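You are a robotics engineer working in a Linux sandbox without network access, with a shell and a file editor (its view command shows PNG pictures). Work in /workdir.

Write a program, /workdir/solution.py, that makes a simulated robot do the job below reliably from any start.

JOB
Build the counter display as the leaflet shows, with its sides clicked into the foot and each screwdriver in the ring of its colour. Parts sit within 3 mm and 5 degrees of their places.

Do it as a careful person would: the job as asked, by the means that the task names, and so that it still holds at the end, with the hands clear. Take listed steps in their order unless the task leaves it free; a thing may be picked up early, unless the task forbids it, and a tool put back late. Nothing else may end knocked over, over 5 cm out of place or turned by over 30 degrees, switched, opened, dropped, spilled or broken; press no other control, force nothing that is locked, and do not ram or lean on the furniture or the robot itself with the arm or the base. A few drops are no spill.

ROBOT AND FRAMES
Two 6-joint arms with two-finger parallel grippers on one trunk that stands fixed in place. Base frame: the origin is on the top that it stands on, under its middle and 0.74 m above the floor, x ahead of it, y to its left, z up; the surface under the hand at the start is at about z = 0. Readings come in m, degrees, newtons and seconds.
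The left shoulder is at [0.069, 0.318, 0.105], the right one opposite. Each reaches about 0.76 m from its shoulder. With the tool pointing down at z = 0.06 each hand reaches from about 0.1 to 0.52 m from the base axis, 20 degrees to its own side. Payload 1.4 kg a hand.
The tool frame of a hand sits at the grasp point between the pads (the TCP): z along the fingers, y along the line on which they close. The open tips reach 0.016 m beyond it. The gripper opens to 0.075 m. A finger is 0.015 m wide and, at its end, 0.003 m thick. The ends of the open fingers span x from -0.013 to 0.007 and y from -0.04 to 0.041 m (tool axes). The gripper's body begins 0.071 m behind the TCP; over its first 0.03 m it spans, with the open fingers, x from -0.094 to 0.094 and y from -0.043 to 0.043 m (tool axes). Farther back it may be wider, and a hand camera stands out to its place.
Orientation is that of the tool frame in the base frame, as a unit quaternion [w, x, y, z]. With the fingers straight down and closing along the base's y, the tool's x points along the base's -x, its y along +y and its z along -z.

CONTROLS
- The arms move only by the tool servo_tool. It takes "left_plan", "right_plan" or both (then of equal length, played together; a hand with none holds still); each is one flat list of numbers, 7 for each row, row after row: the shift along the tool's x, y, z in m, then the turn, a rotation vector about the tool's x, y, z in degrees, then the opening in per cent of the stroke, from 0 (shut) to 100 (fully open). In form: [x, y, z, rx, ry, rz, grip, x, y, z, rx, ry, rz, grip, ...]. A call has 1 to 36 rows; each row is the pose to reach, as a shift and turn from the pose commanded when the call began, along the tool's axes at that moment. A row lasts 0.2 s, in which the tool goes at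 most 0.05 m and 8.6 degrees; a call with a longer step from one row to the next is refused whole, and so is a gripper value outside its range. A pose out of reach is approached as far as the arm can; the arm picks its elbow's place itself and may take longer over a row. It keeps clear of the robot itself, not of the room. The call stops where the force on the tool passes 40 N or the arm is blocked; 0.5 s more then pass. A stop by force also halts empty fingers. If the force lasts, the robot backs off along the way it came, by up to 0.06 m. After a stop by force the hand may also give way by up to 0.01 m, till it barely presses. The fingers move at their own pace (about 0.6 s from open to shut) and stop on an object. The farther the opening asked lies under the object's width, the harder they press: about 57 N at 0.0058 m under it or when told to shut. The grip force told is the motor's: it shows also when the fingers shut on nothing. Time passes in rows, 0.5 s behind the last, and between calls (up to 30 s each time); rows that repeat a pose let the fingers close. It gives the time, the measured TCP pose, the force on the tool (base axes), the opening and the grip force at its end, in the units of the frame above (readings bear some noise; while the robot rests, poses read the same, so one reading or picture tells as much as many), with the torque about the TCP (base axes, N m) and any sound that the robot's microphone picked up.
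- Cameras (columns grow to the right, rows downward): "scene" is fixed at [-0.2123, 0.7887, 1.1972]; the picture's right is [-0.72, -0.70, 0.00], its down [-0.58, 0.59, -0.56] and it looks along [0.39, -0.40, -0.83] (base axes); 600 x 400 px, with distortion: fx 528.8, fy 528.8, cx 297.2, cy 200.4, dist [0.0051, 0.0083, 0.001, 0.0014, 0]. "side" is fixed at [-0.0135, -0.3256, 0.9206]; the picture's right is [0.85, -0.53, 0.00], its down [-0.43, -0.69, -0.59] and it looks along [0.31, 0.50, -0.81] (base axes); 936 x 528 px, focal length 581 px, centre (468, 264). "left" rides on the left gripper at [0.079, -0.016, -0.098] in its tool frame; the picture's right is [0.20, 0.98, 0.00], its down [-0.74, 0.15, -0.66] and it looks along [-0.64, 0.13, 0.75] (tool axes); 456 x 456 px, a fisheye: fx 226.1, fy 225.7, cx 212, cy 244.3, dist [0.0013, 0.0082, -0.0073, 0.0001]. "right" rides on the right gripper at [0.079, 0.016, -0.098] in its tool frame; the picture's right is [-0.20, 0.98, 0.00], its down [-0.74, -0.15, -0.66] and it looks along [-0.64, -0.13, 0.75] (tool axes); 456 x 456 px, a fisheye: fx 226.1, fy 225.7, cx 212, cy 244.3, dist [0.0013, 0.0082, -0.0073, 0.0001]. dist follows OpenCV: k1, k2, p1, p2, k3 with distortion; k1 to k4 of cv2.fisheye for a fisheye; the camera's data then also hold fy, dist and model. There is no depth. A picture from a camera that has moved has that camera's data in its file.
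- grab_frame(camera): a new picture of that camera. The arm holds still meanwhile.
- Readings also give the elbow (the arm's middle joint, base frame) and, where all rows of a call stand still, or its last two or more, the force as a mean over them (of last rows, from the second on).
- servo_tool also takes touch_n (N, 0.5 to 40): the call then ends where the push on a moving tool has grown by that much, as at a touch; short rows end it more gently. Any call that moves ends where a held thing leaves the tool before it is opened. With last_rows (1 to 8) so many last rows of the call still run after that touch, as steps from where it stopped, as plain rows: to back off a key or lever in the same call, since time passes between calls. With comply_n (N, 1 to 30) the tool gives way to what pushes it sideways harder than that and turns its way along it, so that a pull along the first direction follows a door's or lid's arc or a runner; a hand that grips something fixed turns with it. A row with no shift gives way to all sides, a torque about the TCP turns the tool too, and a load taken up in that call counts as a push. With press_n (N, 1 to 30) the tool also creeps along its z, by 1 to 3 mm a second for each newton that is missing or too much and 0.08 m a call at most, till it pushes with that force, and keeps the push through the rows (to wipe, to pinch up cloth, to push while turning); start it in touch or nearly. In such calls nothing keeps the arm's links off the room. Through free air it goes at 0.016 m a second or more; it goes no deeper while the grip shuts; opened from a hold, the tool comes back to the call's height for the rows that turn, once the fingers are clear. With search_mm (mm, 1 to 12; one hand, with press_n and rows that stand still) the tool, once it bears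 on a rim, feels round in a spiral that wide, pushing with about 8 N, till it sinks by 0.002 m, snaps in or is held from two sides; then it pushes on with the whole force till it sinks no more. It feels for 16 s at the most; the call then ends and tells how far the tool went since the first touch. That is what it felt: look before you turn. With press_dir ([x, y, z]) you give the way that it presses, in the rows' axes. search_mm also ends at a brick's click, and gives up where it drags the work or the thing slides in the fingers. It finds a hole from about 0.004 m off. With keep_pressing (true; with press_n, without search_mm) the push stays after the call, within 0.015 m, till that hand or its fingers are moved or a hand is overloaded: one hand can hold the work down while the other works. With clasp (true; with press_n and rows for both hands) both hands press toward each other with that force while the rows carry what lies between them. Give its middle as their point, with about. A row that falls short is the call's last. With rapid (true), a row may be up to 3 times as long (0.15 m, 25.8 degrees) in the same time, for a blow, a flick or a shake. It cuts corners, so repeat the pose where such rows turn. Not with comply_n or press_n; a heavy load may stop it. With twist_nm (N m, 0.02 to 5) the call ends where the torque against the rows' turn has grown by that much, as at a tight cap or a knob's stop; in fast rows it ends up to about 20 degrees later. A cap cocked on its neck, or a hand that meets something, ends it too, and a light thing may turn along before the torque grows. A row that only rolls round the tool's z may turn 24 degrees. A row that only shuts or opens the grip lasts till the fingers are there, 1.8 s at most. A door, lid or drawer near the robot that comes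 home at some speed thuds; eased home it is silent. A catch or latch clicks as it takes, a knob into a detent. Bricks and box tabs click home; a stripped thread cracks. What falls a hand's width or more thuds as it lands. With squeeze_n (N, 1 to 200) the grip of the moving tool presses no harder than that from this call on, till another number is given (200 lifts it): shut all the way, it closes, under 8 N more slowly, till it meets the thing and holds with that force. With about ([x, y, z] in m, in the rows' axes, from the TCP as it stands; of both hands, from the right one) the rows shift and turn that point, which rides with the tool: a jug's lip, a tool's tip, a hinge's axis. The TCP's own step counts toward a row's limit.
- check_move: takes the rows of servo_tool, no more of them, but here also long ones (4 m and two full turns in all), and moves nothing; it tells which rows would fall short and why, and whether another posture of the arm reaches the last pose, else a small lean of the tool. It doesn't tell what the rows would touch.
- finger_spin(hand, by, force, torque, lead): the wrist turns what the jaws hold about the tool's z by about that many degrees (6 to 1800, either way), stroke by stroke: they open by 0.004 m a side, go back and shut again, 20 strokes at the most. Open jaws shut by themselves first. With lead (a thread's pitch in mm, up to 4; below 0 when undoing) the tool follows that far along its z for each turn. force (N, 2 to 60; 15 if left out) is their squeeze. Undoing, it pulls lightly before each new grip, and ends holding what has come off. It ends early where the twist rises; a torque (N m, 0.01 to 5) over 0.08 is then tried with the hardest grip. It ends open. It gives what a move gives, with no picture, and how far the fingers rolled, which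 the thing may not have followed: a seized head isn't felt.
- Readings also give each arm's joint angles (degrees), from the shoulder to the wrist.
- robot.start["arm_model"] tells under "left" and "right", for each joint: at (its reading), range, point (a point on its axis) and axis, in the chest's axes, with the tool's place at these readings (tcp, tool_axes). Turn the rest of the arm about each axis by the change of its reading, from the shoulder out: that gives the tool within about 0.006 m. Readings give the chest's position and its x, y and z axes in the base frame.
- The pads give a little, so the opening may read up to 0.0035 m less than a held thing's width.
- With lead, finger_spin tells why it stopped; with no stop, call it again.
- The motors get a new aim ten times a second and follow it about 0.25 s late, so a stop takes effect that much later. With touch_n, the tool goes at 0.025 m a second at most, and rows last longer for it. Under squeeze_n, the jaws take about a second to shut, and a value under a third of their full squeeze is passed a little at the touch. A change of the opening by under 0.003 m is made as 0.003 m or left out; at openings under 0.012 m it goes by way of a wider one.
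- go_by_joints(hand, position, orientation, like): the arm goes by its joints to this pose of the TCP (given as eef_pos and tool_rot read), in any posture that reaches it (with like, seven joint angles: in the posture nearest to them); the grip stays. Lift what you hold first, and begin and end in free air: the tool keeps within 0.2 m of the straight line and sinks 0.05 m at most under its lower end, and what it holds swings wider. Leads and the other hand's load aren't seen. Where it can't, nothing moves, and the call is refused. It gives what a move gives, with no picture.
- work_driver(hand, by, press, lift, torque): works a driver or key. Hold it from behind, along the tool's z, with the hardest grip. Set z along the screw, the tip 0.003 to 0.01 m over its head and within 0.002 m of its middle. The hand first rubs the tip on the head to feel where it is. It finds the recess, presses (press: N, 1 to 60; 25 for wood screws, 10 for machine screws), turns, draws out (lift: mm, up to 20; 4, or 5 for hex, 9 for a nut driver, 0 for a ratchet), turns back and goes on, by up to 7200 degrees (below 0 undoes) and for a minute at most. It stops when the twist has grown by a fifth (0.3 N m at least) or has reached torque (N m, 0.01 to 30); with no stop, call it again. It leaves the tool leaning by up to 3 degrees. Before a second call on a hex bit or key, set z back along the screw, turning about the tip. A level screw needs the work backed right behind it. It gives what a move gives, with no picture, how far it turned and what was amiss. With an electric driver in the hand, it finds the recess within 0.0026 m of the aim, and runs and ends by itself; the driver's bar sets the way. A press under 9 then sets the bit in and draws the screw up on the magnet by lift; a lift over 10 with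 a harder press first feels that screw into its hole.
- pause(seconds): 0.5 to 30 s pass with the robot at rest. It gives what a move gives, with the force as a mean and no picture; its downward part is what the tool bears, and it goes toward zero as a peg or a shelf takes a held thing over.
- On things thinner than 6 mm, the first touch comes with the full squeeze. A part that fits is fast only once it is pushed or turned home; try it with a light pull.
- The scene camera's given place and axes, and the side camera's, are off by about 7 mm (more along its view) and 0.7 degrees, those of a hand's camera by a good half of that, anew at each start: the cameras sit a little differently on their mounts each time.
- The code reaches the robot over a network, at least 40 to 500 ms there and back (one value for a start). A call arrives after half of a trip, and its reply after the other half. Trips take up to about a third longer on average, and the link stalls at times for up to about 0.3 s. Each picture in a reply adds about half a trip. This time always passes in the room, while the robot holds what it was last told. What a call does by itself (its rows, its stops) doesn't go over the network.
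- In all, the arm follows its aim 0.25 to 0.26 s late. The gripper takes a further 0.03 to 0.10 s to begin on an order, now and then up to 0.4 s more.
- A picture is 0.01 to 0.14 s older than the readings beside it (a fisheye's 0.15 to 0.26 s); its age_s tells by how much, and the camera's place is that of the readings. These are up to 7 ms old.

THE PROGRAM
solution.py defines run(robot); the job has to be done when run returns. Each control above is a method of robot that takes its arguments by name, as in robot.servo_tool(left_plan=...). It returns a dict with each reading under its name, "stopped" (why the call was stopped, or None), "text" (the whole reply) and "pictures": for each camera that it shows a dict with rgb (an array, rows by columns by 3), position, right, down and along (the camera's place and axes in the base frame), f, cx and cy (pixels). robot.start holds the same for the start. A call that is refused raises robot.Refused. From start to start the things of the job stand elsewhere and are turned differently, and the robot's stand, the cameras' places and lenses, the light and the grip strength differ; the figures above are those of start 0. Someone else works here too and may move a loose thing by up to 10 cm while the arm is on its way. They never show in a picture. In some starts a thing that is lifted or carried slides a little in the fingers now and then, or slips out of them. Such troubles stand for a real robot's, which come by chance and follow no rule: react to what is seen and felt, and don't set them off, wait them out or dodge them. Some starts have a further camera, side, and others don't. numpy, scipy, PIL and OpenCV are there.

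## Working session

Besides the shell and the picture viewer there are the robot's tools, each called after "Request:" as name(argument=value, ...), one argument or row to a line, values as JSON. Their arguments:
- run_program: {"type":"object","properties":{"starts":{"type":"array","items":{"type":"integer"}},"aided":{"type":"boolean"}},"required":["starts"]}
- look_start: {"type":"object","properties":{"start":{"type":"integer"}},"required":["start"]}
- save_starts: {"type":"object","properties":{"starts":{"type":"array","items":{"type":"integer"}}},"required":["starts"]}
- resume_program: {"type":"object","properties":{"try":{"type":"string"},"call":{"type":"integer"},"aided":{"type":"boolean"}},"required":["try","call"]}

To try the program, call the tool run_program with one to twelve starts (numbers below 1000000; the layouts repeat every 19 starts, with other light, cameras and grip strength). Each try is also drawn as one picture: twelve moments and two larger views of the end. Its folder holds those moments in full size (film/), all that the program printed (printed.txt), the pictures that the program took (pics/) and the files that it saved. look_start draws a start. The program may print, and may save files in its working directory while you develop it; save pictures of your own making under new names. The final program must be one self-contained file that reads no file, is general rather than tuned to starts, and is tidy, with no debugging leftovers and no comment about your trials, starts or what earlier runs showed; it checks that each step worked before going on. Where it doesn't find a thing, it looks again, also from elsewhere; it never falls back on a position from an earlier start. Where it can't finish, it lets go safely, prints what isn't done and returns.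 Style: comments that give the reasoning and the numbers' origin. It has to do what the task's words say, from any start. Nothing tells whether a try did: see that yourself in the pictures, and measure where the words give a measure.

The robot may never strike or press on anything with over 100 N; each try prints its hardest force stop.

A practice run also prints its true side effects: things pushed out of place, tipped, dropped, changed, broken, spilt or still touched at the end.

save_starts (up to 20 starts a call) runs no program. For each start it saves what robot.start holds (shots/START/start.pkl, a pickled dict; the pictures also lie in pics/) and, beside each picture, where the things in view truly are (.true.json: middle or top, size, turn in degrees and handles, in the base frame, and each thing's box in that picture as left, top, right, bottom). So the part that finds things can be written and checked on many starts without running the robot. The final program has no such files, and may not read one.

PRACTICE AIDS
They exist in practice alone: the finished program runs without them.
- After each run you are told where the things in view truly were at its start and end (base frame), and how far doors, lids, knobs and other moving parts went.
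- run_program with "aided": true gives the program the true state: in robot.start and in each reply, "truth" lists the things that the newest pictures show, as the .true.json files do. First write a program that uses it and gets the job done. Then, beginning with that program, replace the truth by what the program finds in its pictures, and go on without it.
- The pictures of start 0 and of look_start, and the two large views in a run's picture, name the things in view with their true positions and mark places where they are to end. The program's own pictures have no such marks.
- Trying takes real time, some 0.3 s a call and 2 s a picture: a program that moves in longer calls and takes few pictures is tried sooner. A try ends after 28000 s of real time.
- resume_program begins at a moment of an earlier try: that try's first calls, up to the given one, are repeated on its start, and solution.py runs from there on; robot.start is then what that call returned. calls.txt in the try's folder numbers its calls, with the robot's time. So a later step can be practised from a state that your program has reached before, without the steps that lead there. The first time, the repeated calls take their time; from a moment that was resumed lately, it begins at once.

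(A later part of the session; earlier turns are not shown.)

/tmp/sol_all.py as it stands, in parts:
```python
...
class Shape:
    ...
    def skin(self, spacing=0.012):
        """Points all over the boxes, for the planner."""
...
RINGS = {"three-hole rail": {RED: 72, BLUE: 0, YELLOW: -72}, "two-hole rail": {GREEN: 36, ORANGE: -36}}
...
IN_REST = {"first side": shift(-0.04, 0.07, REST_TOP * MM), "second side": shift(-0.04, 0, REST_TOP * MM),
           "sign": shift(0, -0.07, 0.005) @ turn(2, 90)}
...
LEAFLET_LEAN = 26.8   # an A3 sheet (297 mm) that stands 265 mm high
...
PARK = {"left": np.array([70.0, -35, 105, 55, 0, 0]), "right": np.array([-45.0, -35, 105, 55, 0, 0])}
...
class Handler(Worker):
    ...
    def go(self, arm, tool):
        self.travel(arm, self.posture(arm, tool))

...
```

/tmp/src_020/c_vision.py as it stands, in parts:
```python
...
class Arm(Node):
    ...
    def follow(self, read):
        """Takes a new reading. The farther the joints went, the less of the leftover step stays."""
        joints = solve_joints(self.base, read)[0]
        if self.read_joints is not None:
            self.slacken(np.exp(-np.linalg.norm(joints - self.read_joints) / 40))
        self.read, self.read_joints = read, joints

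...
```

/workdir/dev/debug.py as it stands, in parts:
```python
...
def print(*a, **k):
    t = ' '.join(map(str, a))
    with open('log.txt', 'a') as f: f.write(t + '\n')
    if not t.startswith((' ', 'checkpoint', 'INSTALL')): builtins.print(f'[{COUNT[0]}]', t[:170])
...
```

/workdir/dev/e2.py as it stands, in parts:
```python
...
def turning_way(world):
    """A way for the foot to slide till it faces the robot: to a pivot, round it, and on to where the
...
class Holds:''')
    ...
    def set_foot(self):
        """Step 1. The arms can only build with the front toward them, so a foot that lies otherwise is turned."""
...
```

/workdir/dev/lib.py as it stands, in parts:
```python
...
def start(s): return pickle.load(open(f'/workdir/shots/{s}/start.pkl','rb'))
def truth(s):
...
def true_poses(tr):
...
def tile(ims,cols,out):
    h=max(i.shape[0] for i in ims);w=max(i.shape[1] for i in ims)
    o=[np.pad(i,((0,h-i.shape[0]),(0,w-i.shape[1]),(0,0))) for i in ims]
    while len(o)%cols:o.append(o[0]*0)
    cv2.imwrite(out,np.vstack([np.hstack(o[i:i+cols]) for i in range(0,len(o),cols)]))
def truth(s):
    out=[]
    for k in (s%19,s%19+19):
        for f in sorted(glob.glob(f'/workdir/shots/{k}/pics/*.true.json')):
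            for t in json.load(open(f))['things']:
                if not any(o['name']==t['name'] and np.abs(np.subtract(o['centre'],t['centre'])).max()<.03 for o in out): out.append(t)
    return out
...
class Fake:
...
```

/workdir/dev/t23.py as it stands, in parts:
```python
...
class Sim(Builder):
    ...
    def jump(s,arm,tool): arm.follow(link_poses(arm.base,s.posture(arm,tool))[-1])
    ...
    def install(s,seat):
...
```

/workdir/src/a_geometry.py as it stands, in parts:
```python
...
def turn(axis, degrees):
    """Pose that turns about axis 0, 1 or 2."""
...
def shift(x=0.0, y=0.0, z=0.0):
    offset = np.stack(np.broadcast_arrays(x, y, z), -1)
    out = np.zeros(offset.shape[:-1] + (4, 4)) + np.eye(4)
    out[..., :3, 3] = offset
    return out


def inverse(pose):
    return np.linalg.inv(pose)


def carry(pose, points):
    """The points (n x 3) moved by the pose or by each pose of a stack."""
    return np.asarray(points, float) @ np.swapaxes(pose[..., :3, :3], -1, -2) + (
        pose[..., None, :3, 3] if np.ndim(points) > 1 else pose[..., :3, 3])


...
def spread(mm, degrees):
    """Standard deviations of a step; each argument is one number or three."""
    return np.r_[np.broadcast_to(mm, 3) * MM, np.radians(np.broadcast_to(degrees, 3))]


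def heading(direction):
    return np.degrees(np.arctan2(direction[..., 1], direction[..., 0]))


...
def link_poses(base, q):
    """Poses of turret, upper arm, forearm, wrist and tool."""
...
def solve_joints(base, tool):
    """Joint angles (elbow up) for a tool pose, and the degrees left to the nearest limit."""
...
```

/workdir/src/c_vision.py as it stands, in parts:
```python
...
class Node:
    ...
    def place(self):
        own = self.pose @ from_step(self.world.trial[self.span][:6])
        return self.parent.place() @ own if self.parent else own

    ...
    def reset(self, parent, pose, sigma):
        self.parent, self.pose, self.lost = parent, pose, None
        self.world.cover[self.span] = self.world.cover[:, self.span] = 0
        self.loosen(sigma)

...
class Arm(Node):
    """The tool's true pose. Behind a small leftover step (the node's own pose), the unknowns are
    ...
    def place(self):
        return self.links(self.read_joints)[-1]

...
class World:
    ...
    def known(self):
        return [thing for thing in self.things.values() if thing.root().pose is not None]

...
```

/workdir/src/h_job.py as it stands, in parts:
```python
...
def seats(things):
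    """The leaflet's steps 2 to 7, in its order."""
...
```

```bash
cd /workdir; cat src/g_handling.py
```

```text
# ---------------------------------------------------------------------------------------------
# Taking and placing parts
# ---------------------------------------------------------------------------------------------

SLIDE = spread((1.5, 0.2, 1.5), (0.4, 1.5, 0.4))   # in the tool's axes: a held thing slides along the pads
EMPTY = 0.002   # shut fingers read less than this; on the thinnest part they read 0.004 m


class Handler(Worker):
    def park(self, arm):
        if np.abs(arm.read_joints - PARK[arm.name]).max() > 5:
            self.travel(arm, PARK[arm.name])

    def other(self, arm):
        return next(each for each in self.arms.values() if each is not arm)

    def go(self, arm, tool):
        self.travel(arm, self.posture(arm, tool))

    def watch(self, arm, *wanted):
        """Looks, and follows what has been moved on the table: the wanted things, or what they stand
        on, and whatever else is not where it was."""
        picture, sights = self.look(arm.name)
        roots = [thing.root() for thing in wanted]
        roots += [thing.root() for thing, sight in sights.items()
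                  if sight.share > 0.4 and borne_out(sights.values(), thing.root()) < 0.55]
        moved = [root for root in dict.fromkeys(roots) if root.shape and root.name != "leaflet"
                 and self.world.find_near(picture, root, sights.values())]
        return self.look(arm.name, picture) if moved else (picture, sights)

    def examine(self, arm, thing, sigma, about=np.eye(4), doubt=0.7):
        """Looks at a thing that may be off by `sigma` and gives the sights. Where its support is
        under `doubt`, other poses are tried."""
        picture, sights = self.watch(arm)
        if thing in sights and sights[thing].support < doubt:
            self.world.refit(picture, thing, sigma, about)
            sights = self.look(arm.name, picture)[1]
        return sights.values()

    def inspect(self, arm, helper=None):
        """Looks at a held thing, which may have slid in the pads, and at what lies round it. The
        hand's own camera sees the pads edge-on, so a helping hand's has the last word. Gives the
        sights of each picture."""
        thing = self.held(arm)
        if arm.width < EMPTY:
            raise Trouble(f"the {thing.name} is not in the hand")
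        sights = []
        for each, doubt in ((arm, 0.45), (helper, 0.7))[:2 if helper else 1]:
            thing.loosen(SLIDE, inverse(thing.pose))
            sights.append(self.examine(each, thing, 3 * SLIDE, inverse(thing.pose), doubt))
        return sights

    def search(self, thing):
        """Looks for a missing thing with the fixed cameras and from above, first from the postures
        nearest to where it was."""
        last, mark = thing.lost[:3, 3], 0
        views = [(self.arms[hand], np.array(joints, float)) for sweeps in SWEEPS for hand in HANDS for joints in sweeps[hand]]

        def off_centre(view):
            eye = view[0].links(view[1])[-1] @ view[0].camera.pose
            local = carry(inverse(eye), last)
            return np.linalg.norm(local) * (2 - unit(local)[2]) ** 3

        for name in self.world.cameras:
            if name not in HANDS and thing.name not in DRIVERS:
                mark = self.world.find(self.look(name)[0], thing, *TABLE, mark)
        for arm, joints in sorted(views, key=off_centre):
            if not self.held(arm) and self.space(arm, others=False).clearance(joints[None])[0] > TRAVEL_GAP:
                self.park(self.other(arm))
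                self.travel(arm, joints)
                found = self.world.find(self.watch(arm)[0], thing, *TABLE, mark)
                if found > SURE or found == mark > 0:
                    return
                mark = found
        if thing.lost is not None:
            raise Trouble(f"the {thing.name} is nowhere to be seen")

    def reach(self, arm, thing, hold, holds):
        """Brings the open fingers round a thing, with a look at each stage. Gives up, with False,
        if the thing turns out to lie elsewhere."""
        planned = thing.place()

        def tool(back):
            return thing.place() @ hold @ shift(z=-back)

        self.grip(arm, holds.opening)
        far = holds.back + 0.05
        backs = [far, holds.back] if self.space(arm).rate(tool(far)[None], need=0.01)[0] > 0 else [holds.back] * 2
        self.go(arm, tool(backs[0]))
        thing.loosen(spread(1, 0.5))
        for back in backs[1:] + [0]:
            sights = self.watch(arm, thing)[1]
            if thing not in sights or sights[thing].support < 0.45:
                if thing.parent is not self.other(arm):
                    thing.root().lose()
                raise Trouble(f"the {thing.name} is not where it was")
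            moved, turned = gap(planned, thing.place())
            if moved > 0.015 or turned > 10:
                return False
            self.move(arm, tool(back), pace=0.008)
        self.look(arm.name)
        self.move(arm, tool(0), 0.0012)
        return True

    def clamp(self, arm, thing, hold):
        """Shuts the fingers. They centre the thing and turn it flat to their pads."""
        slip = to_step(inverse(arm.place()) @ thing.place() @ hold) * [1, 0, 1, 0, 1, 0]
        self.grip(arm, 0)
        if arm.width < EMPTY:
            raise Trouble(f"the fingers missed the {thing.name}")
        thing.reset(arm, from_step(slip) @ inverse(hold), np.zeros(6))
        thing.loosen(spread((0.5, 0.4, 0.5), (0.7, 0.5, 0.7)), inverse(thing.pose))

    def take(self, thing, planner):
        arm, hold = planner.pick()
        self.park(self.other(arm))
        if self.reach(arm, thing, hold, planner.holds):
            self.clamp(arm, thing, hold)
            self.move(arm, up(planner.holds.lift) @ arm.place(), 0.006, pace=0.006)
            self.inspect(arm)

    def hand_over(self, thing, planner):
        giver, taker = thing.parent, self.other(thing.parent)
        joints, hold = planner.meeting(giver, taker)
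        self.park(taker)
        self.travel(giver, joints)
        self.inspect(giver)
        if self.reach(taker, thing, hold, planner.holds):
            self.clamp(taker, thing, hold)
            self.grip(giver, planner.holds.opening)
            self.move(giver, giver.place() @ shift(z=-planner.holds.back - 0.02), 0.01)
            self.inspect(taker)
            self.park(giver)
        else:
            self.move(taker, taker.place() @ shift(z=-0.03), 0.01)

    def lay_down(self, thing, spot, holds):
        """Puts a held thing on the table or on the rest."""
        arm = thing.parent

        def tool(height):
            return up(height) @ spot @ inverse(thing.pose)

        self.go(arm, tool(holds.lift))
        self.inspect(arm)
        self.move(arm, tool(0.006), pace=0.006)
        self.bear(arm, tool(-0.001), pace=0.002)
        self.grip(arm, holds.opening)
        stance, sigma = thing.shape.stances[0]
        thing.loosen(spread(1.5, 3))
        thing.settle(up(spot[2, 3] - stance[2, 3]) @ stance, sigma)
        self.move(arm, arm.place() @ shift(z=-holds.back), 0.005, pace=0.008)
        self.watch(arm, thing)

    def obtain(self, thing, goals, rise, ignore=()):
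        """Gets a thing into a hand that can bring it to one of its goals, which a function gives, as
        they may move. Tells which."""
        for _ in range(8):
            for root in (self.things["foot"], thing.root()):
                if root.lost is not None:
                    self.search(root)
            planner = Planner(self.world, thing, goals(), rise, ignore)
            if thing.parent not in self.arms.values():
                self.take(thing, planner)
                continue
            ratings = planner.places(thing.parent, inverse(thing.pose)[None])[0]
            if ratings.max() > 0.05:
                return ratings.argmax()
            if thing.name in IN_REST:
                self.hand_over(thing, planner)
            else:
                self.lay_down(thing, planner.spot(), planner.holds)
        raise Trouble(f"found no hold that brings the {thing.name} to its place")

    def recover(self):
        """After a trouble: notes what has left the hands, and draws them away from what they may touch."""
        for arm in self.arms.values():
            thing = self.held(arm)
            if thing and arm.width < EMPTY:
                thing.lose(fallen=True)
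            if not self.held(arm) and self.grips[arm.name] == 0:
                self.grip(arm, arm.width + 0.012)
            rise, back = grid([0, 0.025, 0.05], [0] if self.held(arm) else [0, 0.04])
            ways = up(rise) @ arm.place() @ shift(z=-back)
            joints, room = arm.solve(ways)
            gaps = np.minimum(self.space(arm).clearance(joints), 0.015) - 0.01 * (rise + back)
            self.move(arm, ways[np.argmax(gaps + np.minimum(room, 0))], 0.012, pace=0.006)
```

```bash
cd /workdir; cat src/h_job.py
```

```text
# ---------------------------------------------------------------------------------------------
# The job
# ---------------------------------------------------------------------------------------------

WEIGHT = 1.2   # N, about each part's; so much is handed to its seat before the fingers open


class Seat:
    """Where a part goes. `goals` are its equally good final poses in the base part's axes, `points`
    those of its points that enter the openings, `entry` the height over the goal at which they meet
    the rims, `play` the clearance there in x and y (m), and `loose` how far off it may come to rest
    once it is in. It is let go `drop` over the goal, leaning by `lean`."""

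    def __init__(self, part, base, goals, points, entry, play, loose, drop=0.0, lean=0):
        self.part, self.base, self.goals = part, base, np.reshape(goals, (-1, 4, 4))
        self.points, self.entry, self.play, self.loose = np.array(points, float), entry, np.array(play), loose
        self.drop, self.lean, self.goal = drop, turn(1, lean), self.goals[0]

    def offsets(self):
        """How far the entering points are off their final places, in the base part's axes."""
        return carry(inverse(self.base.place()) @ self.part.place(), self.points) - carry(self.goal, self.points)

    def tool(self, height, spot=(0, 0)):
        """The hand's pose that holds the part this high over its goal."""
        return self.base.place() @ shift(*spot, height) @ self.goal @ self.lean @ inverse(self.part.pose)


def seats(things):
    """The leaflet's steps 2 to 7, in its order."""
    foot, ends = things["foot"], [(0, -SIDE_Y * MM, 0), (0, SIDE_Y * MM, 0)]
    out = [Seat(things[name], foot, shift(0, y * MM, FOOT_TOP * MM), [(0, 0, -TAB_DEPTH * MM)], TAB_DEPTH * MM,
                (0.0025, 0.0005), spread(1, 1)) for name, y in (("first side", SIDE_Y), ("second side", -SIDE_Y))]
    # For the rear finger to clear the upper rail, the lower one leans forward. At 5 degrees its
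    # slots take 6 mm of the tenons; it slides down the rest by itself.
    out += [Seat(things[name], foot, shift(x * MM, 0, (FOOT_TOP + z) * MM), ends, TENON_HEIGHT * MM,
                 (0.0015, 0.0005), spread((0.4, 0.4, 4), (1.5, 1, 0.1)), *way)
            for (name, (x, z)), way in zip(STEPS.items(), [(0.0, 0), (0.009, -5)])]
    out.append(Seat(things["sign"], foot, shift(FORK_X * MM, 0, (FOOT_TOP + FORK_BOTTOM) * MM) @ turn(2, np.array([0, 180])),
                    ends, (POST_TOP - FORK_BOTTOM) * MM, (0.0015, 0.01), spread((0.3, 4, 0.3), (0.1, 1, 0.1))))
    for name, colour in DRIVERS.items():
        rail, shaft = next(rail for rail in RINGS if colour in RINGS[rail]), things[name].shape.shaft
        goals = shift(0, RINGS[rail][colour] * MM, RAIL_TOP * MM) @ turn(2, np.arange(0, 360, 10))
        out.append(Seat(things[name], things[rail], goals, [(0, 0, -shaft)], shaft, (0.002, 0.002), spread(1, (2, 2, 8))))
    return out


class Builder(Handler):
    def face_front(self):
        """Finds the foot's front: pale lettering runs 60 mm either way from the middle of that face."""
        foot = self.things["foot"]
        y, z = grid(np.arange(-115, 116, 5.0), [10, 13, 16])
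        face, middle, ends = np.c_[np.full(len(y), -66.0), y, z] * MM, np.abs(y) < 55, np.abs(y) > 75
        views = [(*plan_view(self.world, arm, carry(pose, face[::8]), -pose[:3, 0]), arm, flip)
                 for arm in self.arms.values() for flip in (0, 180) for pose in [foot.place() @ turn(2, flip)]]
        for score, joints, arm, flip in sorted(views, key=lambda view: -view[0]):
            if score <= 0:
                break
            self.park(self.other(arm))
            self.travel(arm, joints)
            picture = self.watch(arm, foot)[0]
            eye, points = arm.camera.place(), carry(foot.place() @ turn(2, flip), face)
            pixels = picture.pixels(carry(inverse(eye), points))
            seen = picture.within(pixels) & ~hidden(eye[:3, 3], points, join(self.world.boxes(), self.world.arm_boxes()))
            green = sample(picture.rgb, pixels[None])[0, :, 1]   # purple has little of it
            if min((seen & middle).sum(), (seen & ends).sum()) > 12:
                paler = green[seen & middle].mean() / np.median(green[seen & ends])
                foot.turn_over(turn(2, flip if paler > 1.3 else flip + 180))
                return
        raise Trouble("the foot's front can't be seen")

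    def lay_aside(self, thing, way):
        """Moves a loose part out of the foot's way, no farther than needed."""
        world, holds, stance = self.world, holds_for(thing), thing.shape.stances[0][0]
        steps = world.rng.normal(size=(4000, 3)) * [0.08, 0.08, 25]
        steps = steps[np.argsort(np.linalg.norm(steps * [1, 1, 0.002], axis=1))]
        place = thing.place() @ inverse(stance)
        levels = shift(*(place[:2, 3] + steps[:, :2]).T) @ turn(2, heading(place[:3, 0]) + steps[:, 2])
        points = footprint(thing, levels)
        free = floor_room(world, points, [thing]) > 0.015
        for pose in way:
            free &= self.things["foot"].distance(carry(way[0] @ inverse(pose), points)).min(1) > 0.02
        spots = (levels @ stance)[free][:20]
        if not len(spots):
            raise Trouble(f"no place to lay the {thing.name} aside")
        self.lay_down(thing, spots[self.obtain(thing, lambda: spots, holds.lift)], holds)

    def slide(self, way):
        """Pinches the foot and slides it along a way, as far as one hold serves and the foot follows."""
        foot, holds, arms = self.things["foot"], foot_holds(), list(self.arms.values())
        tools = (way @ holds.poses[:, None]).reshape(-1, 4, 4)
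        ratings = np.array([Space(self.world, arm, holds.opening, ignore=[foot], others=False).rate(
            tools, tools @ shift(z=-holds.back)).reshape(-1, len(way)) for arm in arms])
        counts = np.logical_and.accumulate(ratings > GOOD, -1).sum(-1)
        k, j = np.unravel_index((counts - 20 * holds.costs + ratings.mean(-1) - 99 * (counts < 3)).argmax(), counts.shape)
        arm, hold = arms[k], holds.poses[j]
        if counts[k, j] < 3:
            raise Trouble("no hand can slide the foot")
        self.park(self.other(arm))
        if not self.reach(arm, foot, hold, holds):
            return
        self.grip(arm, 0)
        for poses in np.array_split(way[1:counts[k, j]], counts[k, j] // 3):
            if abs(arm.width - holds.width) > 0.005:
                break
            foot.attach(arm)
            try:
                for pose in poses:
                    self.bear(arm, pose @ hold, pace=0.006)
            finally:
                foot.loosen(spread(2, 3), hold)
                foot.settle(*foot.shape.stances[0])
            self.examine(arm, foot, spread((4, 4, 0), (0, 0, 5)), hold)
            moved, turned = gap(foot.place(), poses[-1])
            if moved > 0.02 or turned > 12:
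                break
        self.bear(arm, arm.place())   # the arm gives up its pull before the fingers open
        self.grip(arm, holds.opening)
        self.move(arm, arm.place() @ shift(z=-holds.back - 0.03), 0.005, pace=0.008)
        self.watch(arm, foot)

    def set_foot(self):
        """Step 1. The arms can only build with the front toward them, so a foot that lies otherwise is turned."""
        foot = self.things["foot"]
        for attempt in range(12):
            if foot.lost is not None:
                self.search(foot)
            place = foot.place()
            if abs(heading(place[:3, 0])) < (15 if attempt else 25) and abs(place[0, 3] - BUILD_X) < (0.045 if attempt else 0.07):
                return
            way, blocking = turning_way(self.world)
            blocking = [self.held(arm) for arm in self.arms.values() if self.held(arm)] + blocking
            if blocking:
                self.lay_aside(blocking[0], way)
            else:
                self.slide(way)
        raise Trouble("the foot would not turn")

    def post(self, seat):
        """Sends the free hand to where its camera shows the held part and its openings, across the pads."""
        arm, helper = seat.part.parent, self.other(seat.part.parent)
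        rims = carry(seat.base.place() @ up(seat.entry + MM) @ seat.goal, seat.points)
        points = np.vstack([carry(seat.part.place(), seat.part.shape.skin(0.1)), np.tile(rims, (6, 1))])
        across = arm.place()[:3, 1]
        facing = unit(across * np.sign(across @ (helper.base[:3, 3] - rims[0])) + [0, 0, 0.5])
        later = [arm.solve(seat.tool(seat.drop) @ shift(z=-back))[0] for back in (0, 0.06)]
        score, joints = plan_view(self.world, helper, points, facing, [None, *later])
        if score > 0:
            self.travel(helper, joints)

    def sight_in(self, seat):
        """Measures the held part against its base with both hands' cameras."""
        arm, root, planned = seat.part.parent, seat.base.root(), seat.base.place()
        root.loosen(spread((0.5, 0.5, 0), (0, 0, 0.2)))
        if max(borne_out(sights, root) for sights in self.inspect(arm, self.other(arm))) < 0.5:
            root.lose()
            raise Trouble(f"the {root.name} is not where it was")
        moved, turned = gap(planned, seat.base.place())
        if moved > 0.012 or turned > 5:
            raise Trouble(f"the {root.name} has been moved")

    def engage(self, seat, depth=0.007):
        """Gets the part into its openings. The arm rests less exactly than their play, so it pecks:
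        each miss rules out the place where it came down. Gives the place that let it in."""
        arm, above = seat.part.parent, seat.entry + 0.005
        spots = np.stack(grid(*[np.linspace(-0.004, 0.004, 33)] * 2), -1)
        odds = 1 / (1 + (spots ** 2).sum(1) / 0.0012 ** 2) ** 2
        hits = 1 / (1 + (((spots[:, None] - spots) / (seat.play + 0.0003)) ** 4).sum(-1))
        for _ in range(14):
            spot = spots[(hits @ odds).argmax()]
            self.move(arm, seat.tool(above, spot), 0.002, pace=0.006)
            self.sight_in(seat)
            self.move(arm, seat.tool(above, spot), 0.001)
            where = seat.offsets().mean(0)[:2]
            self.bear(arm, seat.tool(seat.entry - depth, spot), pace=0.002)
            if seat.offsets()[:, 2].mean() < seat.entry - 0.2 * depth:
                arm.loosen(SLOP)   # a rim may bend the arm, which the readings don't tell
                self.sight_in(seat)
                if seat.offsets()[:, 2].max() < seat.entry - 0.4 * depth:
                    return seat.offsets().mean(0)[:2] * (seat.play < 0.005)
            odds *= 1 - 0.7 * hits[np.linalg.norm(spots - where, axis=1).argmin()]
            self.bear(arm, seat.tool(above, spot))
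        raise Trouble(f"the {seat.part.name} does not go in")

    def sink(self, seat, spot):
        """Lowers a part that is in its openings, in stages, so that a jam is felt before it builds up force."""
        arm = seat.part.parent
        for height in [*np.arange(seat.entry - 0.018, 0.008, -0.028), seat.drop]:
            self.bear(arm, seat.tool(height, spot), WEIGHT * (height == 0), pace=0.005)
            if seat.offsets()[:, 2].min() > height + 0.008:
                self.bear(arm, seat.tool(seat.entry + 0.008, spot))
                raise Trouble(f"the {seat.part.name} jams")

    def click(self, seat, spot):
        """Pushes a side home, harder and harder till its catch is heard."""
        arm = seat.part.parent
        for force in range(5, 35, 5):
            self.bear(arm, seat.tool(0, spot), force)
            if "snap" in self.sounds or "click" in self.sounds:
                self.bear(arm, seat.tool(0, spot))
                return
        self.bear(arm, seat.tool(seat.entry + 0.008, spot))
        raise Trouble(f"the {seat.part.name} did not click")

    def centre(self, seat, spot):
        """The sign has no stop along its forks, so it is set down anew till it is seen in the middle."""
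        arm = seat.part.parent
        for _ in range(6):
            self.sight_in(seat)
            if abs(seat.offsets()[:, 1].mean()) < 0.0008:
                return
            self.move(arm, seat.tool(0.008, spot), 0.001, pace=0.005)
            self.bear(arm, seat.tool(0, spot), WEIGHT)

    def press(self, seat, arm, hold):
        """Pushes a rail that hangs on its tenons down, with the shut fingers about as they held it."""
        def tool(height):
            return seat.base.place() @ seat.goal @ shift(-0.004, 0, height + RAIL_TOP * MM) @ seat.lean @ tips

        tips = up(TIP_REACH * hold[2, 2] * -1 - hold[2, 3]) @ hold
        self.move(arm, tool(0.025))
        self.grip(arm, 0)
        self.bear(arm, tool(0), 8)
        self.bear(arm, tool(0.025))
        self.grip(arm, 0.04)

    def confirm(self, seat, arm):
        """Looks at a part that this hand has let go; the other hand has the better view."""
        part = seat.part
        part.reset(seat.base, seat.goal, seat.loose)
        if not any(borne_out(self.examine(each, part, spread((3, 3, 7), 3)), part) > 0.45 for each in (self.other(arm), arm)):
            part.lose(fallen=True)
            raise Trouble(f"the {part.name} is not in its place")

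    def hover(self, seat, height):
        """Brings the part over its place. A long move ends up to 20 mm off, so it ends higher if it can."""
        arm, heights = seat.part.parent, height + np.array([0.025, 0.012, 0])
        joints, room = arm.solve(seat.tool(heights))
        free = (room > 3) & (self.space(arm).clearance(joints) > 0.008)
        self.go(arm, seat.tool(heights[np.r_[free[:-1], True].argmax()]))
        self.move(arm, seat.tool(height), 0.005)

    def install(self, seat):
        part, holds, rise = seat.part, holds_for(seat.part), seat.entry + 0.015
        upper = [self.things["three-hole rail"]] if seat.drop else []
        seat.goal = seat.goals[self.obtain(part, lambda: seat.base.place() @ up(seat.drop) @ seat.goals @ seat.lean,
                                           rise - seat.drop, upper)]
        arm, self.sounds = part.parent, ""
        self.park(self.other(arm))
        self.hover(seat, rise + 0.003)
        self.post(seat)
        self.sight_in(seat)
        spot = self.engage(seat)
        self.sink(seat, spot)
        if part.name == "sign":
            self.centre(seat, spot)
        if "side" in part.name:
            self.click(seat, spot)
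        hold = inverse(part.pose)
        self.grip(arm, arm.width + (0.005 if seat.drop else 0.014))
        part.reset(seat.base, seat.goal, seat.loose)
        self.move(arm, arm.place() @ shift(z=-holds.back), 0.005, pace=0.008)
        self.confirm(seat, arm)
        if part.name in RINGS and seat.offsets()[:, 2].max() > 0.002:
            self.press(seat, arm, hold)
            self.confirm(seat, arm)
        # A clicked side or a hanging driver can't be partly in place.
        if part.name in (*RINGS, "sign") and np.abs(seat.offsets()).max() > 0.0022:
            raise Trouble(f"the {part.name} sits {np.abs(seat.offsets()).max() / MM:.1f} mm off its place")
        if part.name not in DRIVERS:   # its fit holds it more exactly than a picture tells
            along = seat.offsets()[:, 1].mean() * (part.name == "sign")
            part.reset(seat.base, shift(y=along) @ seat.goal, spread(0.2, 0.1))

    def insist(self, step, *arguments):
        """Does a step, and begins it anew from wherever things are if something goes wrong."""
        for attempt in range(6):
            try:
                if attempt:
                    self.recover()
                return step(*arguments)
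            except Trouble as trouble:
                if attempt == 5:
                    raise
                print(f"Trying again, as {trouble}.")

    def build(self):
        self.insist(self.survey)
        self.insist(self.face_front)
        self.insist(self.set_foot)
        for seat in seats(self.things):
            self.insist(self.install, seat)
        for arm in self.arms.values():
            self.park(arm)


def run(robot):
    try:
        Builder(robot).build()
    except Trouble as trouble:
        print(f"Stopped, as {trouble}.")
```

```bash
cd /workdir; cat dev/debug.py dev/x0.py dev/lib.py dev/t23.py dev/t9.py dev/ed.py
```

```text
# ---- development only ----
import pickle, time, sys
np.set_printoptions(precision=2, suppress=True, linewidth=200)
import builtins
def print(*a, **k):
    t = ' '.join(map(str, a))
    with open('log.txt', 'a') as f: f.write(t + '\n')
    if not t.startswith((' ', 'checkpoint', 'INSTALL')): builtins.print(f'[{COUNT[0]}]', t[:170])
def mmdeg(T): return to_step(T) * [1e3, 1e3, 1e3, 57.3, 57.3, 57.3]
def draw(picture, sights, scale=2, gamma=.8):
    im = (255 * (picture.data['rgb'] / 255.) ** gamma).astype('uint8')[..., ::-1]
    im = cv2.resize(im, None, fx=scale, fy=scale, interpolation=cv2.INTER_CUBIC)
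    eye = picture.camera.place()
    for s in sights:
        px, _ = s.project(eye)
        ok = (np.abs(((s.found - px) * s.normals).sum(1)) < 1.2) & (s.clear > .2)
        for p, o in zip(px, ok):
            q = ((p + .5) * scale - 1).round().astype(int)
            if 0 <= q[0] < im.shape[1] - 1 and 0 <= q[1] < im.shape[0] - 1: im[q[1]:q[1] + 2, q[0]:q[0] + 2] = (0, 255, 0) if o else (0, 0, 255)
    return im
def short(n): return n.replace('-hole rail', '').replace(' driver', '').replace(' side', '')
_look, _snap, _play = Worker.look, Worker.snap, Worker.play
COUNT = [0, 0]
def snap(self, name):
    COUNT[1] += 1
    return _snap(self, name)
def look(self, name, picture=None):
    picture = picture or self.snap(name)
    before = picture.camera.place(); saved = self.world.save()
    out = _look(self, name, picture)
    COUNT[0] += 1
    print(f'  look {COUNT[0]} {name} c{COUNT[1]} t{LAST[0]["time"]:.0f}', mmdeg(inverse(before) @ picture.camera.place()).round(1),
          ' '.join(f'{short(t.name)}:{s.support:.2f}/{s.worth.sum():.0f}' for t, s in out[1].items()), flush=True)
    if SAVE:
        cv2.imwrite(f'look{COUNT[0]:03d}.jpg', draw(picture, out[1].values()), [cv2.IMWRITE_JPEG_QUALITY, 88])
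        plain = ([{k: (('node', self.world.nodes.index(v)) if isinstance(v, Node) else v) for k, v in d.items() if k not in ('world', 'shape')} for d in saved[0]], saved[1].astype('float32'))
        pickle.dump((name, picture.data, plain), open(f'look{COUNT[0]:03d}.pkl', 'wb'))
    return out
LAST = [{'time': 0}]
class Spy:
    def __init__(s, robot): s.robot, s.start, s.Refused = robot, robot.start, robot.Refused
    def grab_frame(s, **k): return s.robot.grab_frame(**k)
    def servo_tool(s, **k):
        COUNT[1] += 1
        r = LAST[0] = s.robot.servo_tool(**k); h = list(k)[0][:-5]
        if r['stopped'] or r.get('heard'): print('   call', COUNT[1], r['stopped'], r.get('heard'), 'F', r[h + '_force'], 'w', r[h + '_width'])
        return r
_init = Worker.__init__
def init(self, robot):
    if hasattr(robot, 'Refused'): pickle.dump(dict(robot.start), open('start.pkl', 'wb'))
    _init(self, Spy(robot) if hasattr(robot, 'Refused') else robot)
Worker.__init__ = init
def force(arm): return np.array(LAST[0][arm.name + '_force'])
_find = World.find
def find(self, picture, thing, low, high, mark=0):
    out = _find(self, picture, thing, low, high, mark)
    if out > mark: print('     found', short(thing.name), round(out, 2), (thing.place()[:3, 3] * 1e3).round())
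    return out
World.find = find
Worker.look, Worker.snap = look, snap
SAVE = True
def show(self):
    for t in self.things.values():
        if t.pose is None: print('  ', t.name, 'MISSING'); continue
        p = t.place(); J = adjoint(inverse(p)) @ t.slope(); sd = np.sqrt(np.diag(J @ self.world.cover @ J.T)) * [1e3, 1e3, 1e3, 57, 57, 57]
        print('  ', short(t.name), (p[:3, 3] * 1e3).round(0), round(float(heading(-p[:3, 2] if t.name in DRIVERS else p[:3, 0]))), sd.round(1))
    for a in self.arms.values(): print('  ', a.name, np.degrees(a.errors[:12]), a.errors[12:] * [1e3, 1e3, 1e3, 57, 57, 57])
def checkpoint(self, name):
    saved = self.world.save()
    plain = ([{k: (('node', self.world.nodes.index(v)) if isinstance(v, Node) else v) for k, v in d.items() if k not in ('world', 'shape')} for d in saved[0]], saved[1])
    pickle.dump((plain, self.grips, self.world.breadth), open(name + '.ck', 'wb')); print('checkpoint', name, 'call', COUNT[1], 'time', LAST[0]['time'])
def revive(world, plain):
    world.restore(([{k: (world.nodes[v[1]] if isinstance(v, tuple) and v[0] == 'node' else v) for k, v in d.items()} for d in plain[0]], plain[1].astype(float)))
def resume(cls, robot, run, name):
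    import glob
    d = sorted(glob.glob(f'/workdir/runs/{run}*'), key=len)[0]
    class R: pass
    r = R(); r.start = pickle.load(open(f'{d}/start.pkl', 'rb'))
    self = cls(r); self.robot = Spy(robot); pickle.dump(r.start, open('start.pkl', 'wb'))
    plain, self.grips, self.world.breadth = pickle.load(open(f'{d}/{name}.ck', 'rb')); revive(self.world, plain)
    return self
def wrapm(cls, name, before=None, after=None):
    old = getattr(cls, name)
    def new(self, *a, **k):
        if before: before(self, *a)
        out = old(self, *a, **k)
        if after: after(self, out, *a)
        return out
    setattr(cls, name, new)
def holdtext(h): return f'at {(h[:3,3]*1e3).round(0)} z {h[:3,2]} x {h[:3,0]}'
wrapm(Planner, 'pick', None, lambda s, o: print(' PICK', s.thing.name, o[0].name, holdtext(o[1])))
wrapm(Planner, 'meeting', None, lambda s, o, *a: print(' MEET', o[0].round(), holdtext(o[1])))
wrapm(Handler, 'lay_down', lambda s, t, sp, h: print(' LAY', t.name, sp[:3, 3]))
wrapm(Handler, 'search', lambda s, t: print(' SEARCH', t.name))
def _cl(s, o, arm, t, hold): s.hold0 = hold; print('   clamp w', arm.width, mmdeg(t.pose @ hold).round(1))
wrapm(Handler, 'clamp', None, _cl)
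wrapm(Handler, 'inspect', None, lambda s, o, arm, *a: print('     in hand w', arm.width, mmdeg(s.held(arm).pose @ getattr(s, 'hold0', inverse(s.held(arm).pose))).round(1)))
wrapm(World, 'refit', None, lambda s, o, p, t, *a: print('     refit', t.name, round(o, 2)))
SEAT = [None]
def seattext(): return str((SEAT[0].offsets() * 1e3).ravel().round(1)) + ' rot ' + str(mmdeg(inverse(SEAT[0].goal) @ inverse(SEAT[0].base.place()) @ SEAT[0].part.place())[3:].round(1))
def _in(s, seat): SEAT[0] = seat; print('INSTALL', seat.part.name, 't', LAST[0]['time'], 'call', COUNT[1])
def _done(s, o, seat): print(' DONE', seat.part.name, seattext()); checkpoint(s, short(seat.part.name))
wrapm(Builder, 'install', _in, _done)
wrapm(Worker, 'bear', None, lambda s, o, arm, tool, *f: SEAT[0] and print('     bear', f, seattext(), 'F', force(arm)))
wrapm(Builder, 'face_front', None, lambda s, o: (show(s), checkpoint(s, 'front')))
wrapm(Builder, 'post', None, lambda s, o, seat: checkpoint(s, short(seat.part.name) + '_above'))
wrapm(Builder, 'sight_in', None, lambda s, o, seat: print('     seen', seattext()))
wrapm(Builder, 'confirm', None, lambda s, o, seat, *a: print('     confirm', seattext()))
wrapm(Builder, 'press', lambda s, *a: print(' PRESS'))
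wrapm(World, 'find_near', None, lambda s, o, p, t, *a: o and t.name == 'foot' and print('FOOT MOVED'))
wrapm(Builder, 'slide', lambda s, way: print(' SLIDE', [(*(p[:2,3]*1e3).round().tolist(), round(heading(p[:3,0]))) for p in way[[0,3,-4,-1]]]), lambda s, o, way: print(' SLID', s.things['foot'].place()[:2,3]*1e3, heading(s.things['foot'].place()[:3,0])))
wrapm(Handler, 'examine', None, lambda s, o, arm, t, *a: t.name == 'foot' and print('     foot', t.place()[:2,3]*1e3, heading(t.place()[:3,0]).round(1), 'w', arm.width, 'hand', mmdeg(inverse(t.place() @ a[1]) @ arm.place()).round(1), 'F', force(arm)))
wrapm(Builder, 'set_foot', None, lambda s, o: checkpoint(s, 'foot'))

import time,glob,pickle,json,sys,os
src=''.join(open(f).read()+'\n\n' for f in sorted(glob.glob('/workdir/src/*.py')))
open('/tmp/sol_all.py','w').write(src)
exec(compile(src,'/tmp/sol_all.py','exec'))
np.set_printoptions(precision=2,suppress=True,linewidth=170)
def start(s): return pickle.load(open(f'/workdir/shots/{s}/start.pkl','rb'))
def truth(s):
    out=[]
    for k in (s,(s+19)%38):
        for f in sorted(glob.glob(f'/workdir/shots/{k}/pics/*.true.json')):
            if k!=s and False: continue
            for t in json.load(open(f))['things']:
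                if not any(o['name']==t['name'] and np.abs(np.subtract(o['centre'],t['centre'])).max()<.02 for o in out): out.append(t)
        break
    return out
def true_poses(tr):
    P={};sides=[]
    for t in tr:
        n=t['name'];c=np.array(t['centre']);y=t['yaw']
        if n=='display foot': P['foot']=shift(c[0],c[1],0)@turn(2,y+90)
        elif n.endswith('rail'): P[n]=shift(c[0],c[1],c[2]-.007)@turn(2,y+90)
        elif n=='slotted panel rest': P['rest']=shift(c[0],c[1],0)@turn(2,y+90)
        elif n=='display sign': P['sign']=shift(c[0],c[1],c[2]-.055)@turn(2,y+90)
        elif n=='stepped display side': sides.append(shift(c[0],c[1],c[2]-.076)@turn(2,y+90))
        elif n.endswith('screwdriver') and n.split()[0]+' driver' in DRIVERS and t['size'][2] in (.096,.2):
            st='stubby' in n
            # tip heading = yaw-90
            P[n.split()[0]+' driver']=shift(c[0],c[1],.0125)@turn(2,y-90)@turn(1,-90)@shift(z=-.008 if st else 0)
    sides.sort(key=lambda p:-p[1,3])
    for n,p in zip(('first side','second side'),sides): P[n]=p
    return P
def draw(picture,sights,scale=2,gamma=.8):
    im=(255*(picture.data['rgb']/255.)**gamma).astype('uint8')[...,::-1]
    im=cv2.resize(im,None,fx=scale,fy=scale,interpolation=cv2.INTER_CUBIC)
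    eye=picture.camera.place()
    for s in sights:
        px,_=s.project(eye)
        ok=np.ones(len(px),bool)
        if hasattr(s,'found'): ok=(np.abs(((s.found-px)*s.normals).sum(1))<1.2)&(s.clear>.2)
        for p,o in zip(px,ok):
            q=((p+.5)*scale-.5).round().astype(int)
            if 0<=q[0]<im.shape[1] and 0<=q[1]<im.shape[0]: im[q[1],q[0]]=(0,255,0) if o else (0,0,255); 
            if scale>=2 and 0<=q[0]<im.shape[1]-1 and 0<=q[1]<im.shape[0]-1: im[q[1]:q[1]+2,q[0]:q[0]+2]=im[q[1],q[0]]
    return im
def tile(ims,cols,out):
    h=max(i.shape[0] for i in ims);w=max(i.shape[1] for i in ims)
    o=[np.pad(i,((0,h-i.shape[0]),(0,w-i.shape[1]),(0,0))) for i in ims]
    while len(o)%cols:o.append(o[0]*0)
    cv2.imwrite(out,np.vstack([np.hstack(o[i:i+cols]) for i in range(0,len(o),cols)]))
def truth(s):
    out=[]
    for k in (s%19,s%19+19):
        for f in sorted(glob.glob(f'/workdir/shots/{k}/pics/*.true.json')):
            for t in json.load(open(f))['things']:
                if not any(o['name']==t['name'] and np.abs(np.subtract(o['centre'],t['centre'])).max()<.03 for o in out): out.append(t)
    return out
def revive(world, plain):
    world.restore(([{k: (world.nodes[v[1]] if isinstance(v, tuple) and v[0] == 'node' else v) for k, v in d.items()} for d in plain[0]], plain[1].astype(float)))
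def mmdeg(T): return to_step(T) * [1e3, 1e3, 1e3, 57.3, 57.3, 57.3]
class Fake:
    def __init__(s,st): s.start=st
def rundir(run): return sorted(glob.glob('/workdir/runs/'+run+'*'),key=len)[0]
def load_look(run,k,w=None):
    d=rundir(run);s0=int(d.split('start')[1].split('_')[0])%38
    w=w or Builder(Fake(pickle.load(open(d+'/start.pkl','rb')) if os.path.exists(d+'/start.pkl') else start(s0)))
    name,data,plain=pickle.load(open(f'{d}/look{k:03d}.pkl','rb'));revive(w.world,plain)
    pic=Picture(w.world.cameras[name],data);pic.balance(pic.camera.place())
    return w,name,pic
from t9 import *
class Sim(Builder):
    """moves without a robot: checks routes and views"""
    def travel(s,arm,joints):
        t0=time.time();way=s.space(arm).route(arm.read_joints,joints);s.tr=max(s.tr,time.time()-t0)
        arm.follow(link_poses(arm.base,joints)[-1]);arm.aim=arm.read
    def jump(s,arm,tool): arm.follow(link_poses(arm.base,s.posture(arm,tool))[-1])
    def take(s,thing,planner):
        arm,hold=planner.pick();s.park(s.other(arm));arm.width=planner.holds.opening
        s.go(arm,thing.place()@hold@shift(z=-planner.holds.back));s.jump(arm,up(planner.holds.lift)@thing.place()@hold)
        thing.reset(arm,inverse(hold),spread(.1,.1));arm.width=planner.holds.width;s.out+=arm.name[0]+('~' if thing.name in DRIVERS and abs(hold[0,1])>.1 else '')
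    def hand_over(s,thing,planner):
        g=thing.parent;t=s.other(g);q,hold=planner.meeting(g,t);s.park(t);s.travel(g,q);t.width=.032
        s.go(t,thing.place()@hold@shift(z=-.06));s.jump(t,thing.place()@hold);thing.reset(t,inverse(hold),spread(.1,.1));t.width=.005;g.width=.032
        s.jump(g,g.place()@shift(z=-.08));s.park(g);s.out+='>'+t.name[0]
    def lay_down(s,thing,spot,holds):
        arm=thing.parent;tool=spot@inverse(thing.pose);s.go(arm,up(holds.lift)@tool);thing.reset(None,spot,spread(.1,.1));arm.width=holds.opening;s.jump(arm,tool@shift(z=-holds.back));s.out+='_'
    def install(s,seat):
        part,holds,rise=seat.part,holds_for(seat.part),seat.entry+.015;s.out+=' '+part.name[:3]+':'
        upper=[s.things['three-hole rail']] if seat.drop else []
        try:
            G=seat.base.place()@up(seat.drop)@seat.goals@seat.lean
            seat.goal=seat.goals[s.obtain(part,lambda:G,rise-seat.drop,upper)];arm=part.parent;h=s.other(arm)
            s.out+='%.1f'%Planner(s.world,part,G,rise-seat.drop,upper).places(arm,inverse(part.pose)[None]).max()
            s.park(h);s.go(arm,seat.tool(rise+.005));s.post(seat)
            eye=h.camera.place()[:3,3];rim=carry(seat.base.place()@up(seat.entry)@seat.goal,seat.points).mean(0);d=eye-rim
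            s.out+='(%d,a%d,e%d)'%(np.linalg.norm(d)*100,np.degrees(np.arccos(abs(unit(d*[1,1,0])@unit(arm.place()[:3,1]*[1,1,0])))),np.degrees(np.arcsin(unit(d)[2])))
            s.jump(arm,seat.tool(seat.drop)@shift(z=-holds.back));arm.width+=.014
        except Trouble as e:
            s.out+='FAIL(%s)'%e
            for k,a in s.arms.items(): a.follow(link_poses(a.base,PARK[k])[-1])
        part.reset(seat.base,seat.goal,spread(.1,.1))
def sim(s,jitter=0):
    w=truth_world(s);w.__class__=Sim;w.out='';w.tr=0;t0=time.time()
    for seat in seats(w.things): w.install(seat)
    print(s,w.out,'route %.0fs all %.0fs'%(w.tr,time.time()-t0),flush=True)
if __name__=='__main__':
    for s in map(int,sys.argv[1:]): sim(s)
from lib import *
def truth_world(s):
    st=start(s);w=Handler(Fake(st));P=true_poses(truth(s))
    if 'rest' not in P: P['rest']=P['second side']@inverse(IN_REST['second side'])
    if heading(P['foot'][:3,0])>150 or heading(P['foot'][:3,0])<-150: P['foot']=P['foot']@turn(2,180)
    if s%19==2: P['foot']=shift(.3,.33,0)
    P['leaflet']=shift(.53,P['foot'][1,3],0)@turn(1,LEAFLET_LEAN)
    for n,p in P.items(): w.things[n].reset(None,p,spread(.5,.4))
    ys=[p[1,3] for n,p in P.items() if n not in RINGS];w.world.breadth=(min(ys),max(ys))
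    for h,a in w.arms.items(): a.follow(link_poses(a.base,PARK[h])[-1])
    return w
def simulate(w,n,goals,rise,ignore=()):
    W=w.world;th=w.things[n];out=n[:3]+':';F=w.things['foot']
    try:
        for k in range(6):
            P=Planner(W,th,goals,rise,ignore)
            if th.parent in w.arms.values():
                arm=th.parent;r=P.places(arm,inverse(th.pose)[None])[0]
                if r.max()>.1: out+='%.1f'%r.max()+('t%d'%np.degrees(np.arcsin(-(goals[r.argmax()]@inverse(th.pose))[2,2])) if n in DRIVERS else '')+('c' if (goals[r.argmax()]@inverse(th.pose))[2,0]>0 and n in DRIVERS else '');break
                if n=='sign' or 'side' in n:
                    o=w.other(arm);q,hold=P.meeting(arm,o);th.reset(o,inverse(hold),spread(.1,.1));out+='>'+o.name[0]
                else:
                    sp=P.spot();th.reset(None,sp,spread(.1,.1));out+='_'
            else:
                arm,hold=P.pick();th.reset(arm,inverse(hold),spread(.1,.1));out+=arm.name[0]+('~' if n in DRIVERS and abs(hold[0,1])>.1 else '')
        else: out+='LOOP'
    except Trouble as e: out+='FAIL('+str(e)[:12]+')'
    th.reset(F,inverse(F.place())@goals[0],spread(.1,.1))
    return out
if __name__=='__main__':
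  for s in map(int,sys.argv[1:] or range(19)):
    w=truth_world(s);W=w.world;T=w.things;F=T['foot'].place();out=[];t0=time.time()
    do=lambda *a,**k: out.append(simulate(w,*a,**k))
    do('first side',(F@shift(0,.11,.026))[None],.035)
    do('second side',(F@shift(0,-.11,.026))[None],.035)
    for n,(x,z) in STEPS.items(): do(n,(F@shift(x*MM,0,(26+z)*MM))[None],.03,ignore=[T['three-hole rail']])
    do('sign',F@shift(.051,0,.162)@turn(2,np.array([0,180])),.043)
    for n,c in DRIVERS.items():
        r=[k for k in RINGS if c in RINGS[k]][0]
        do(n,T[r].place()@shift(0,RINGS[r][c]*MM,.014)@turn(2,np.arange(0,360,10)),T[n].shape.shaft+.012)
    print(s,F[:2,3],' '.join(out),'%.1fs'%(time.time()-t0),flush=True)
def sub(f,a,b):
    f='/workdir/src/'+f if '/' not in f else f
    s=open(f).read()
    assert s.count(a)==1,(f,a[:60],s.count(a))
    open(f,'w').write(s.replace(a,b))
def cut(f,a,b,new):
    """replace from the start of a up to the start of b (None: the end)"""
    f='/workdir/src/'+f if '/' not in f else f
    s=open(f).read()
    assert s.count(a)==1,(f,a[:60],s.count(a))
    i=s.index(a);j=len(s) if b is None else s.index(b,i+1)
    open(f,'w').write(s[:i]+new+s[j:])
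```

```bash
cd /workdir/dev; cat >> lib.py <<'E'
def _follow(self, read):
    self.read = read; self.read_joints = solve_joints(self.base, read)[0]; self.aim = read
Arm.follow = _follow
E
cat > t40.py <<'E'
from t23 import *
def raw_world(s,flip=0):
    st=start(s);w=Handler(Fake(st));P=true_poses(truth(s))
    if 'rest' not in P: P['rest']=P['second side']@inverse(IN_REST['second side'])
    P['foot']=P['foot']@turn(2,flip)
    P['leaflet']=shift(.53,P['foot'][1,3],0)@turn(1,LEAFLET_LEAN)
    for n,p in P.items(): w.things[n].reset(None,p,spread(.5,.4))
    ys=[p[1,3] for n,p in P.items() if n not in RINGS];w.world.breadth=(min(ys),max(ys))
    for h,a in w.arms.items(): a.follow(link_poses(a.base,PARK[h])[-1])
    return w
class Sim2(Sim):
    def reach(s,arm,thing,hold,holds):
        arm.width=holds.opening;s.go(arm,thing.place()@hold@shift(z=-holds.back));s.jump(arm,thing.place()@hold);s.out+=' reach:'+arm.name[0];return True
    def grip(s,arm,w): arm.width=w or .015
    def bear(s,arm,tool,*a,**k): s.jump(arm,tool)
    def move(s,arm,tool,*a,**k): s.jump(arm,tool)
    def examine(s,arm,t,*a): s.out+=' %d'%heading(t.place()[:3,0])
    def watch(s,*a): pass
def plan_img(w,way=None):
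    im=np.full((500,800,3),255,'uint8')
    def px(p): return np.c_[400-(p[:,1]-.15)*700,450-p[:,0]*700].astype('int32')
    for t in w.world.known():
        cv2.polylines(im,[cv2.convexHull(px(carry(t.place(),t.shape.skin())))],True,(0,0,0))
    if way is not None:
        for p in way: cv2.polylines(im,[cv2.convexHull(px(carry(p,w.things['foot'].shape.skin())))],True,(0,0,255))
    return im
if __name__=='__main__':
    ims=[]
    for s in map(int,sys.argv[1:]):
        w=raw_world(s);w.__class__=Sim2;w.out='';w.tr=0;t0=time.time()
        F=w.things['foot'];print(s,F.place()[:2,3],heading(F.place()[:3,0]))
        way,b=turning_way(w.world);print([t.name for t in b],time.time()-t0);ims.append(plan_img(w,way))
        try: w.set_foot()
        except Trouble as e: print('FAIL',e)
        print(w.out,F.place()[:2,3],heading(F.place()[:3,0]),time.time()-t0);ims.append(plan_img(w));w.out=''
        for seat in seats(w.things): w.install(seat)
        print(w.out)
    tile(ims,2,'/workdir/v/a.png')
E
timeout 550 python3 t40.py 2 18
```

```text
2 [0.28 0.29] 95.0
[] 2.422828197479248
 reach:l 85 57 29 1 1 [0.32 0.35] 1.4599975162895549 4.769759893417358
 fir:l1.0(26,a14,e23) sec:l1.0(28,a16,e31) thr:l1.0(28,a37,e24) two:l1.0(34,a43,e31) sig:l>r1.0(21,a8,e11) yel:l0.6(23,a2,e45) blu:l0.1(25,a4,e33) red:l0.5(28,a3,e24) ora:l_l1.0(21,a5,e35) gre:l_l1.0(22,a7,e18)
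18 [ 0.34 -0.04] -179.0
['three-hole rail'] 3.121436357498169
FAIL no hand can take the three-hole rail where it is
 [ 0.34 -0.04] -179.0 6.653538942337036
 fir:FAIL(no hand can take the first side where it is) sec:FAIL(no hand can take the second side where it is) thr:r_l1.0(28,a33,e27) two:l1.0(25,a5,e8) sig:r0.5(24,a32,e31) yel:r0.2(35,a64,e72) blu:l_r0.1(37,a41,e73) red:FAIL(no hand can take the red driver where it is) ora:l~_l0.5(29,a1,e4) gre:l_l_r~0.2(26,a16,e13)
```

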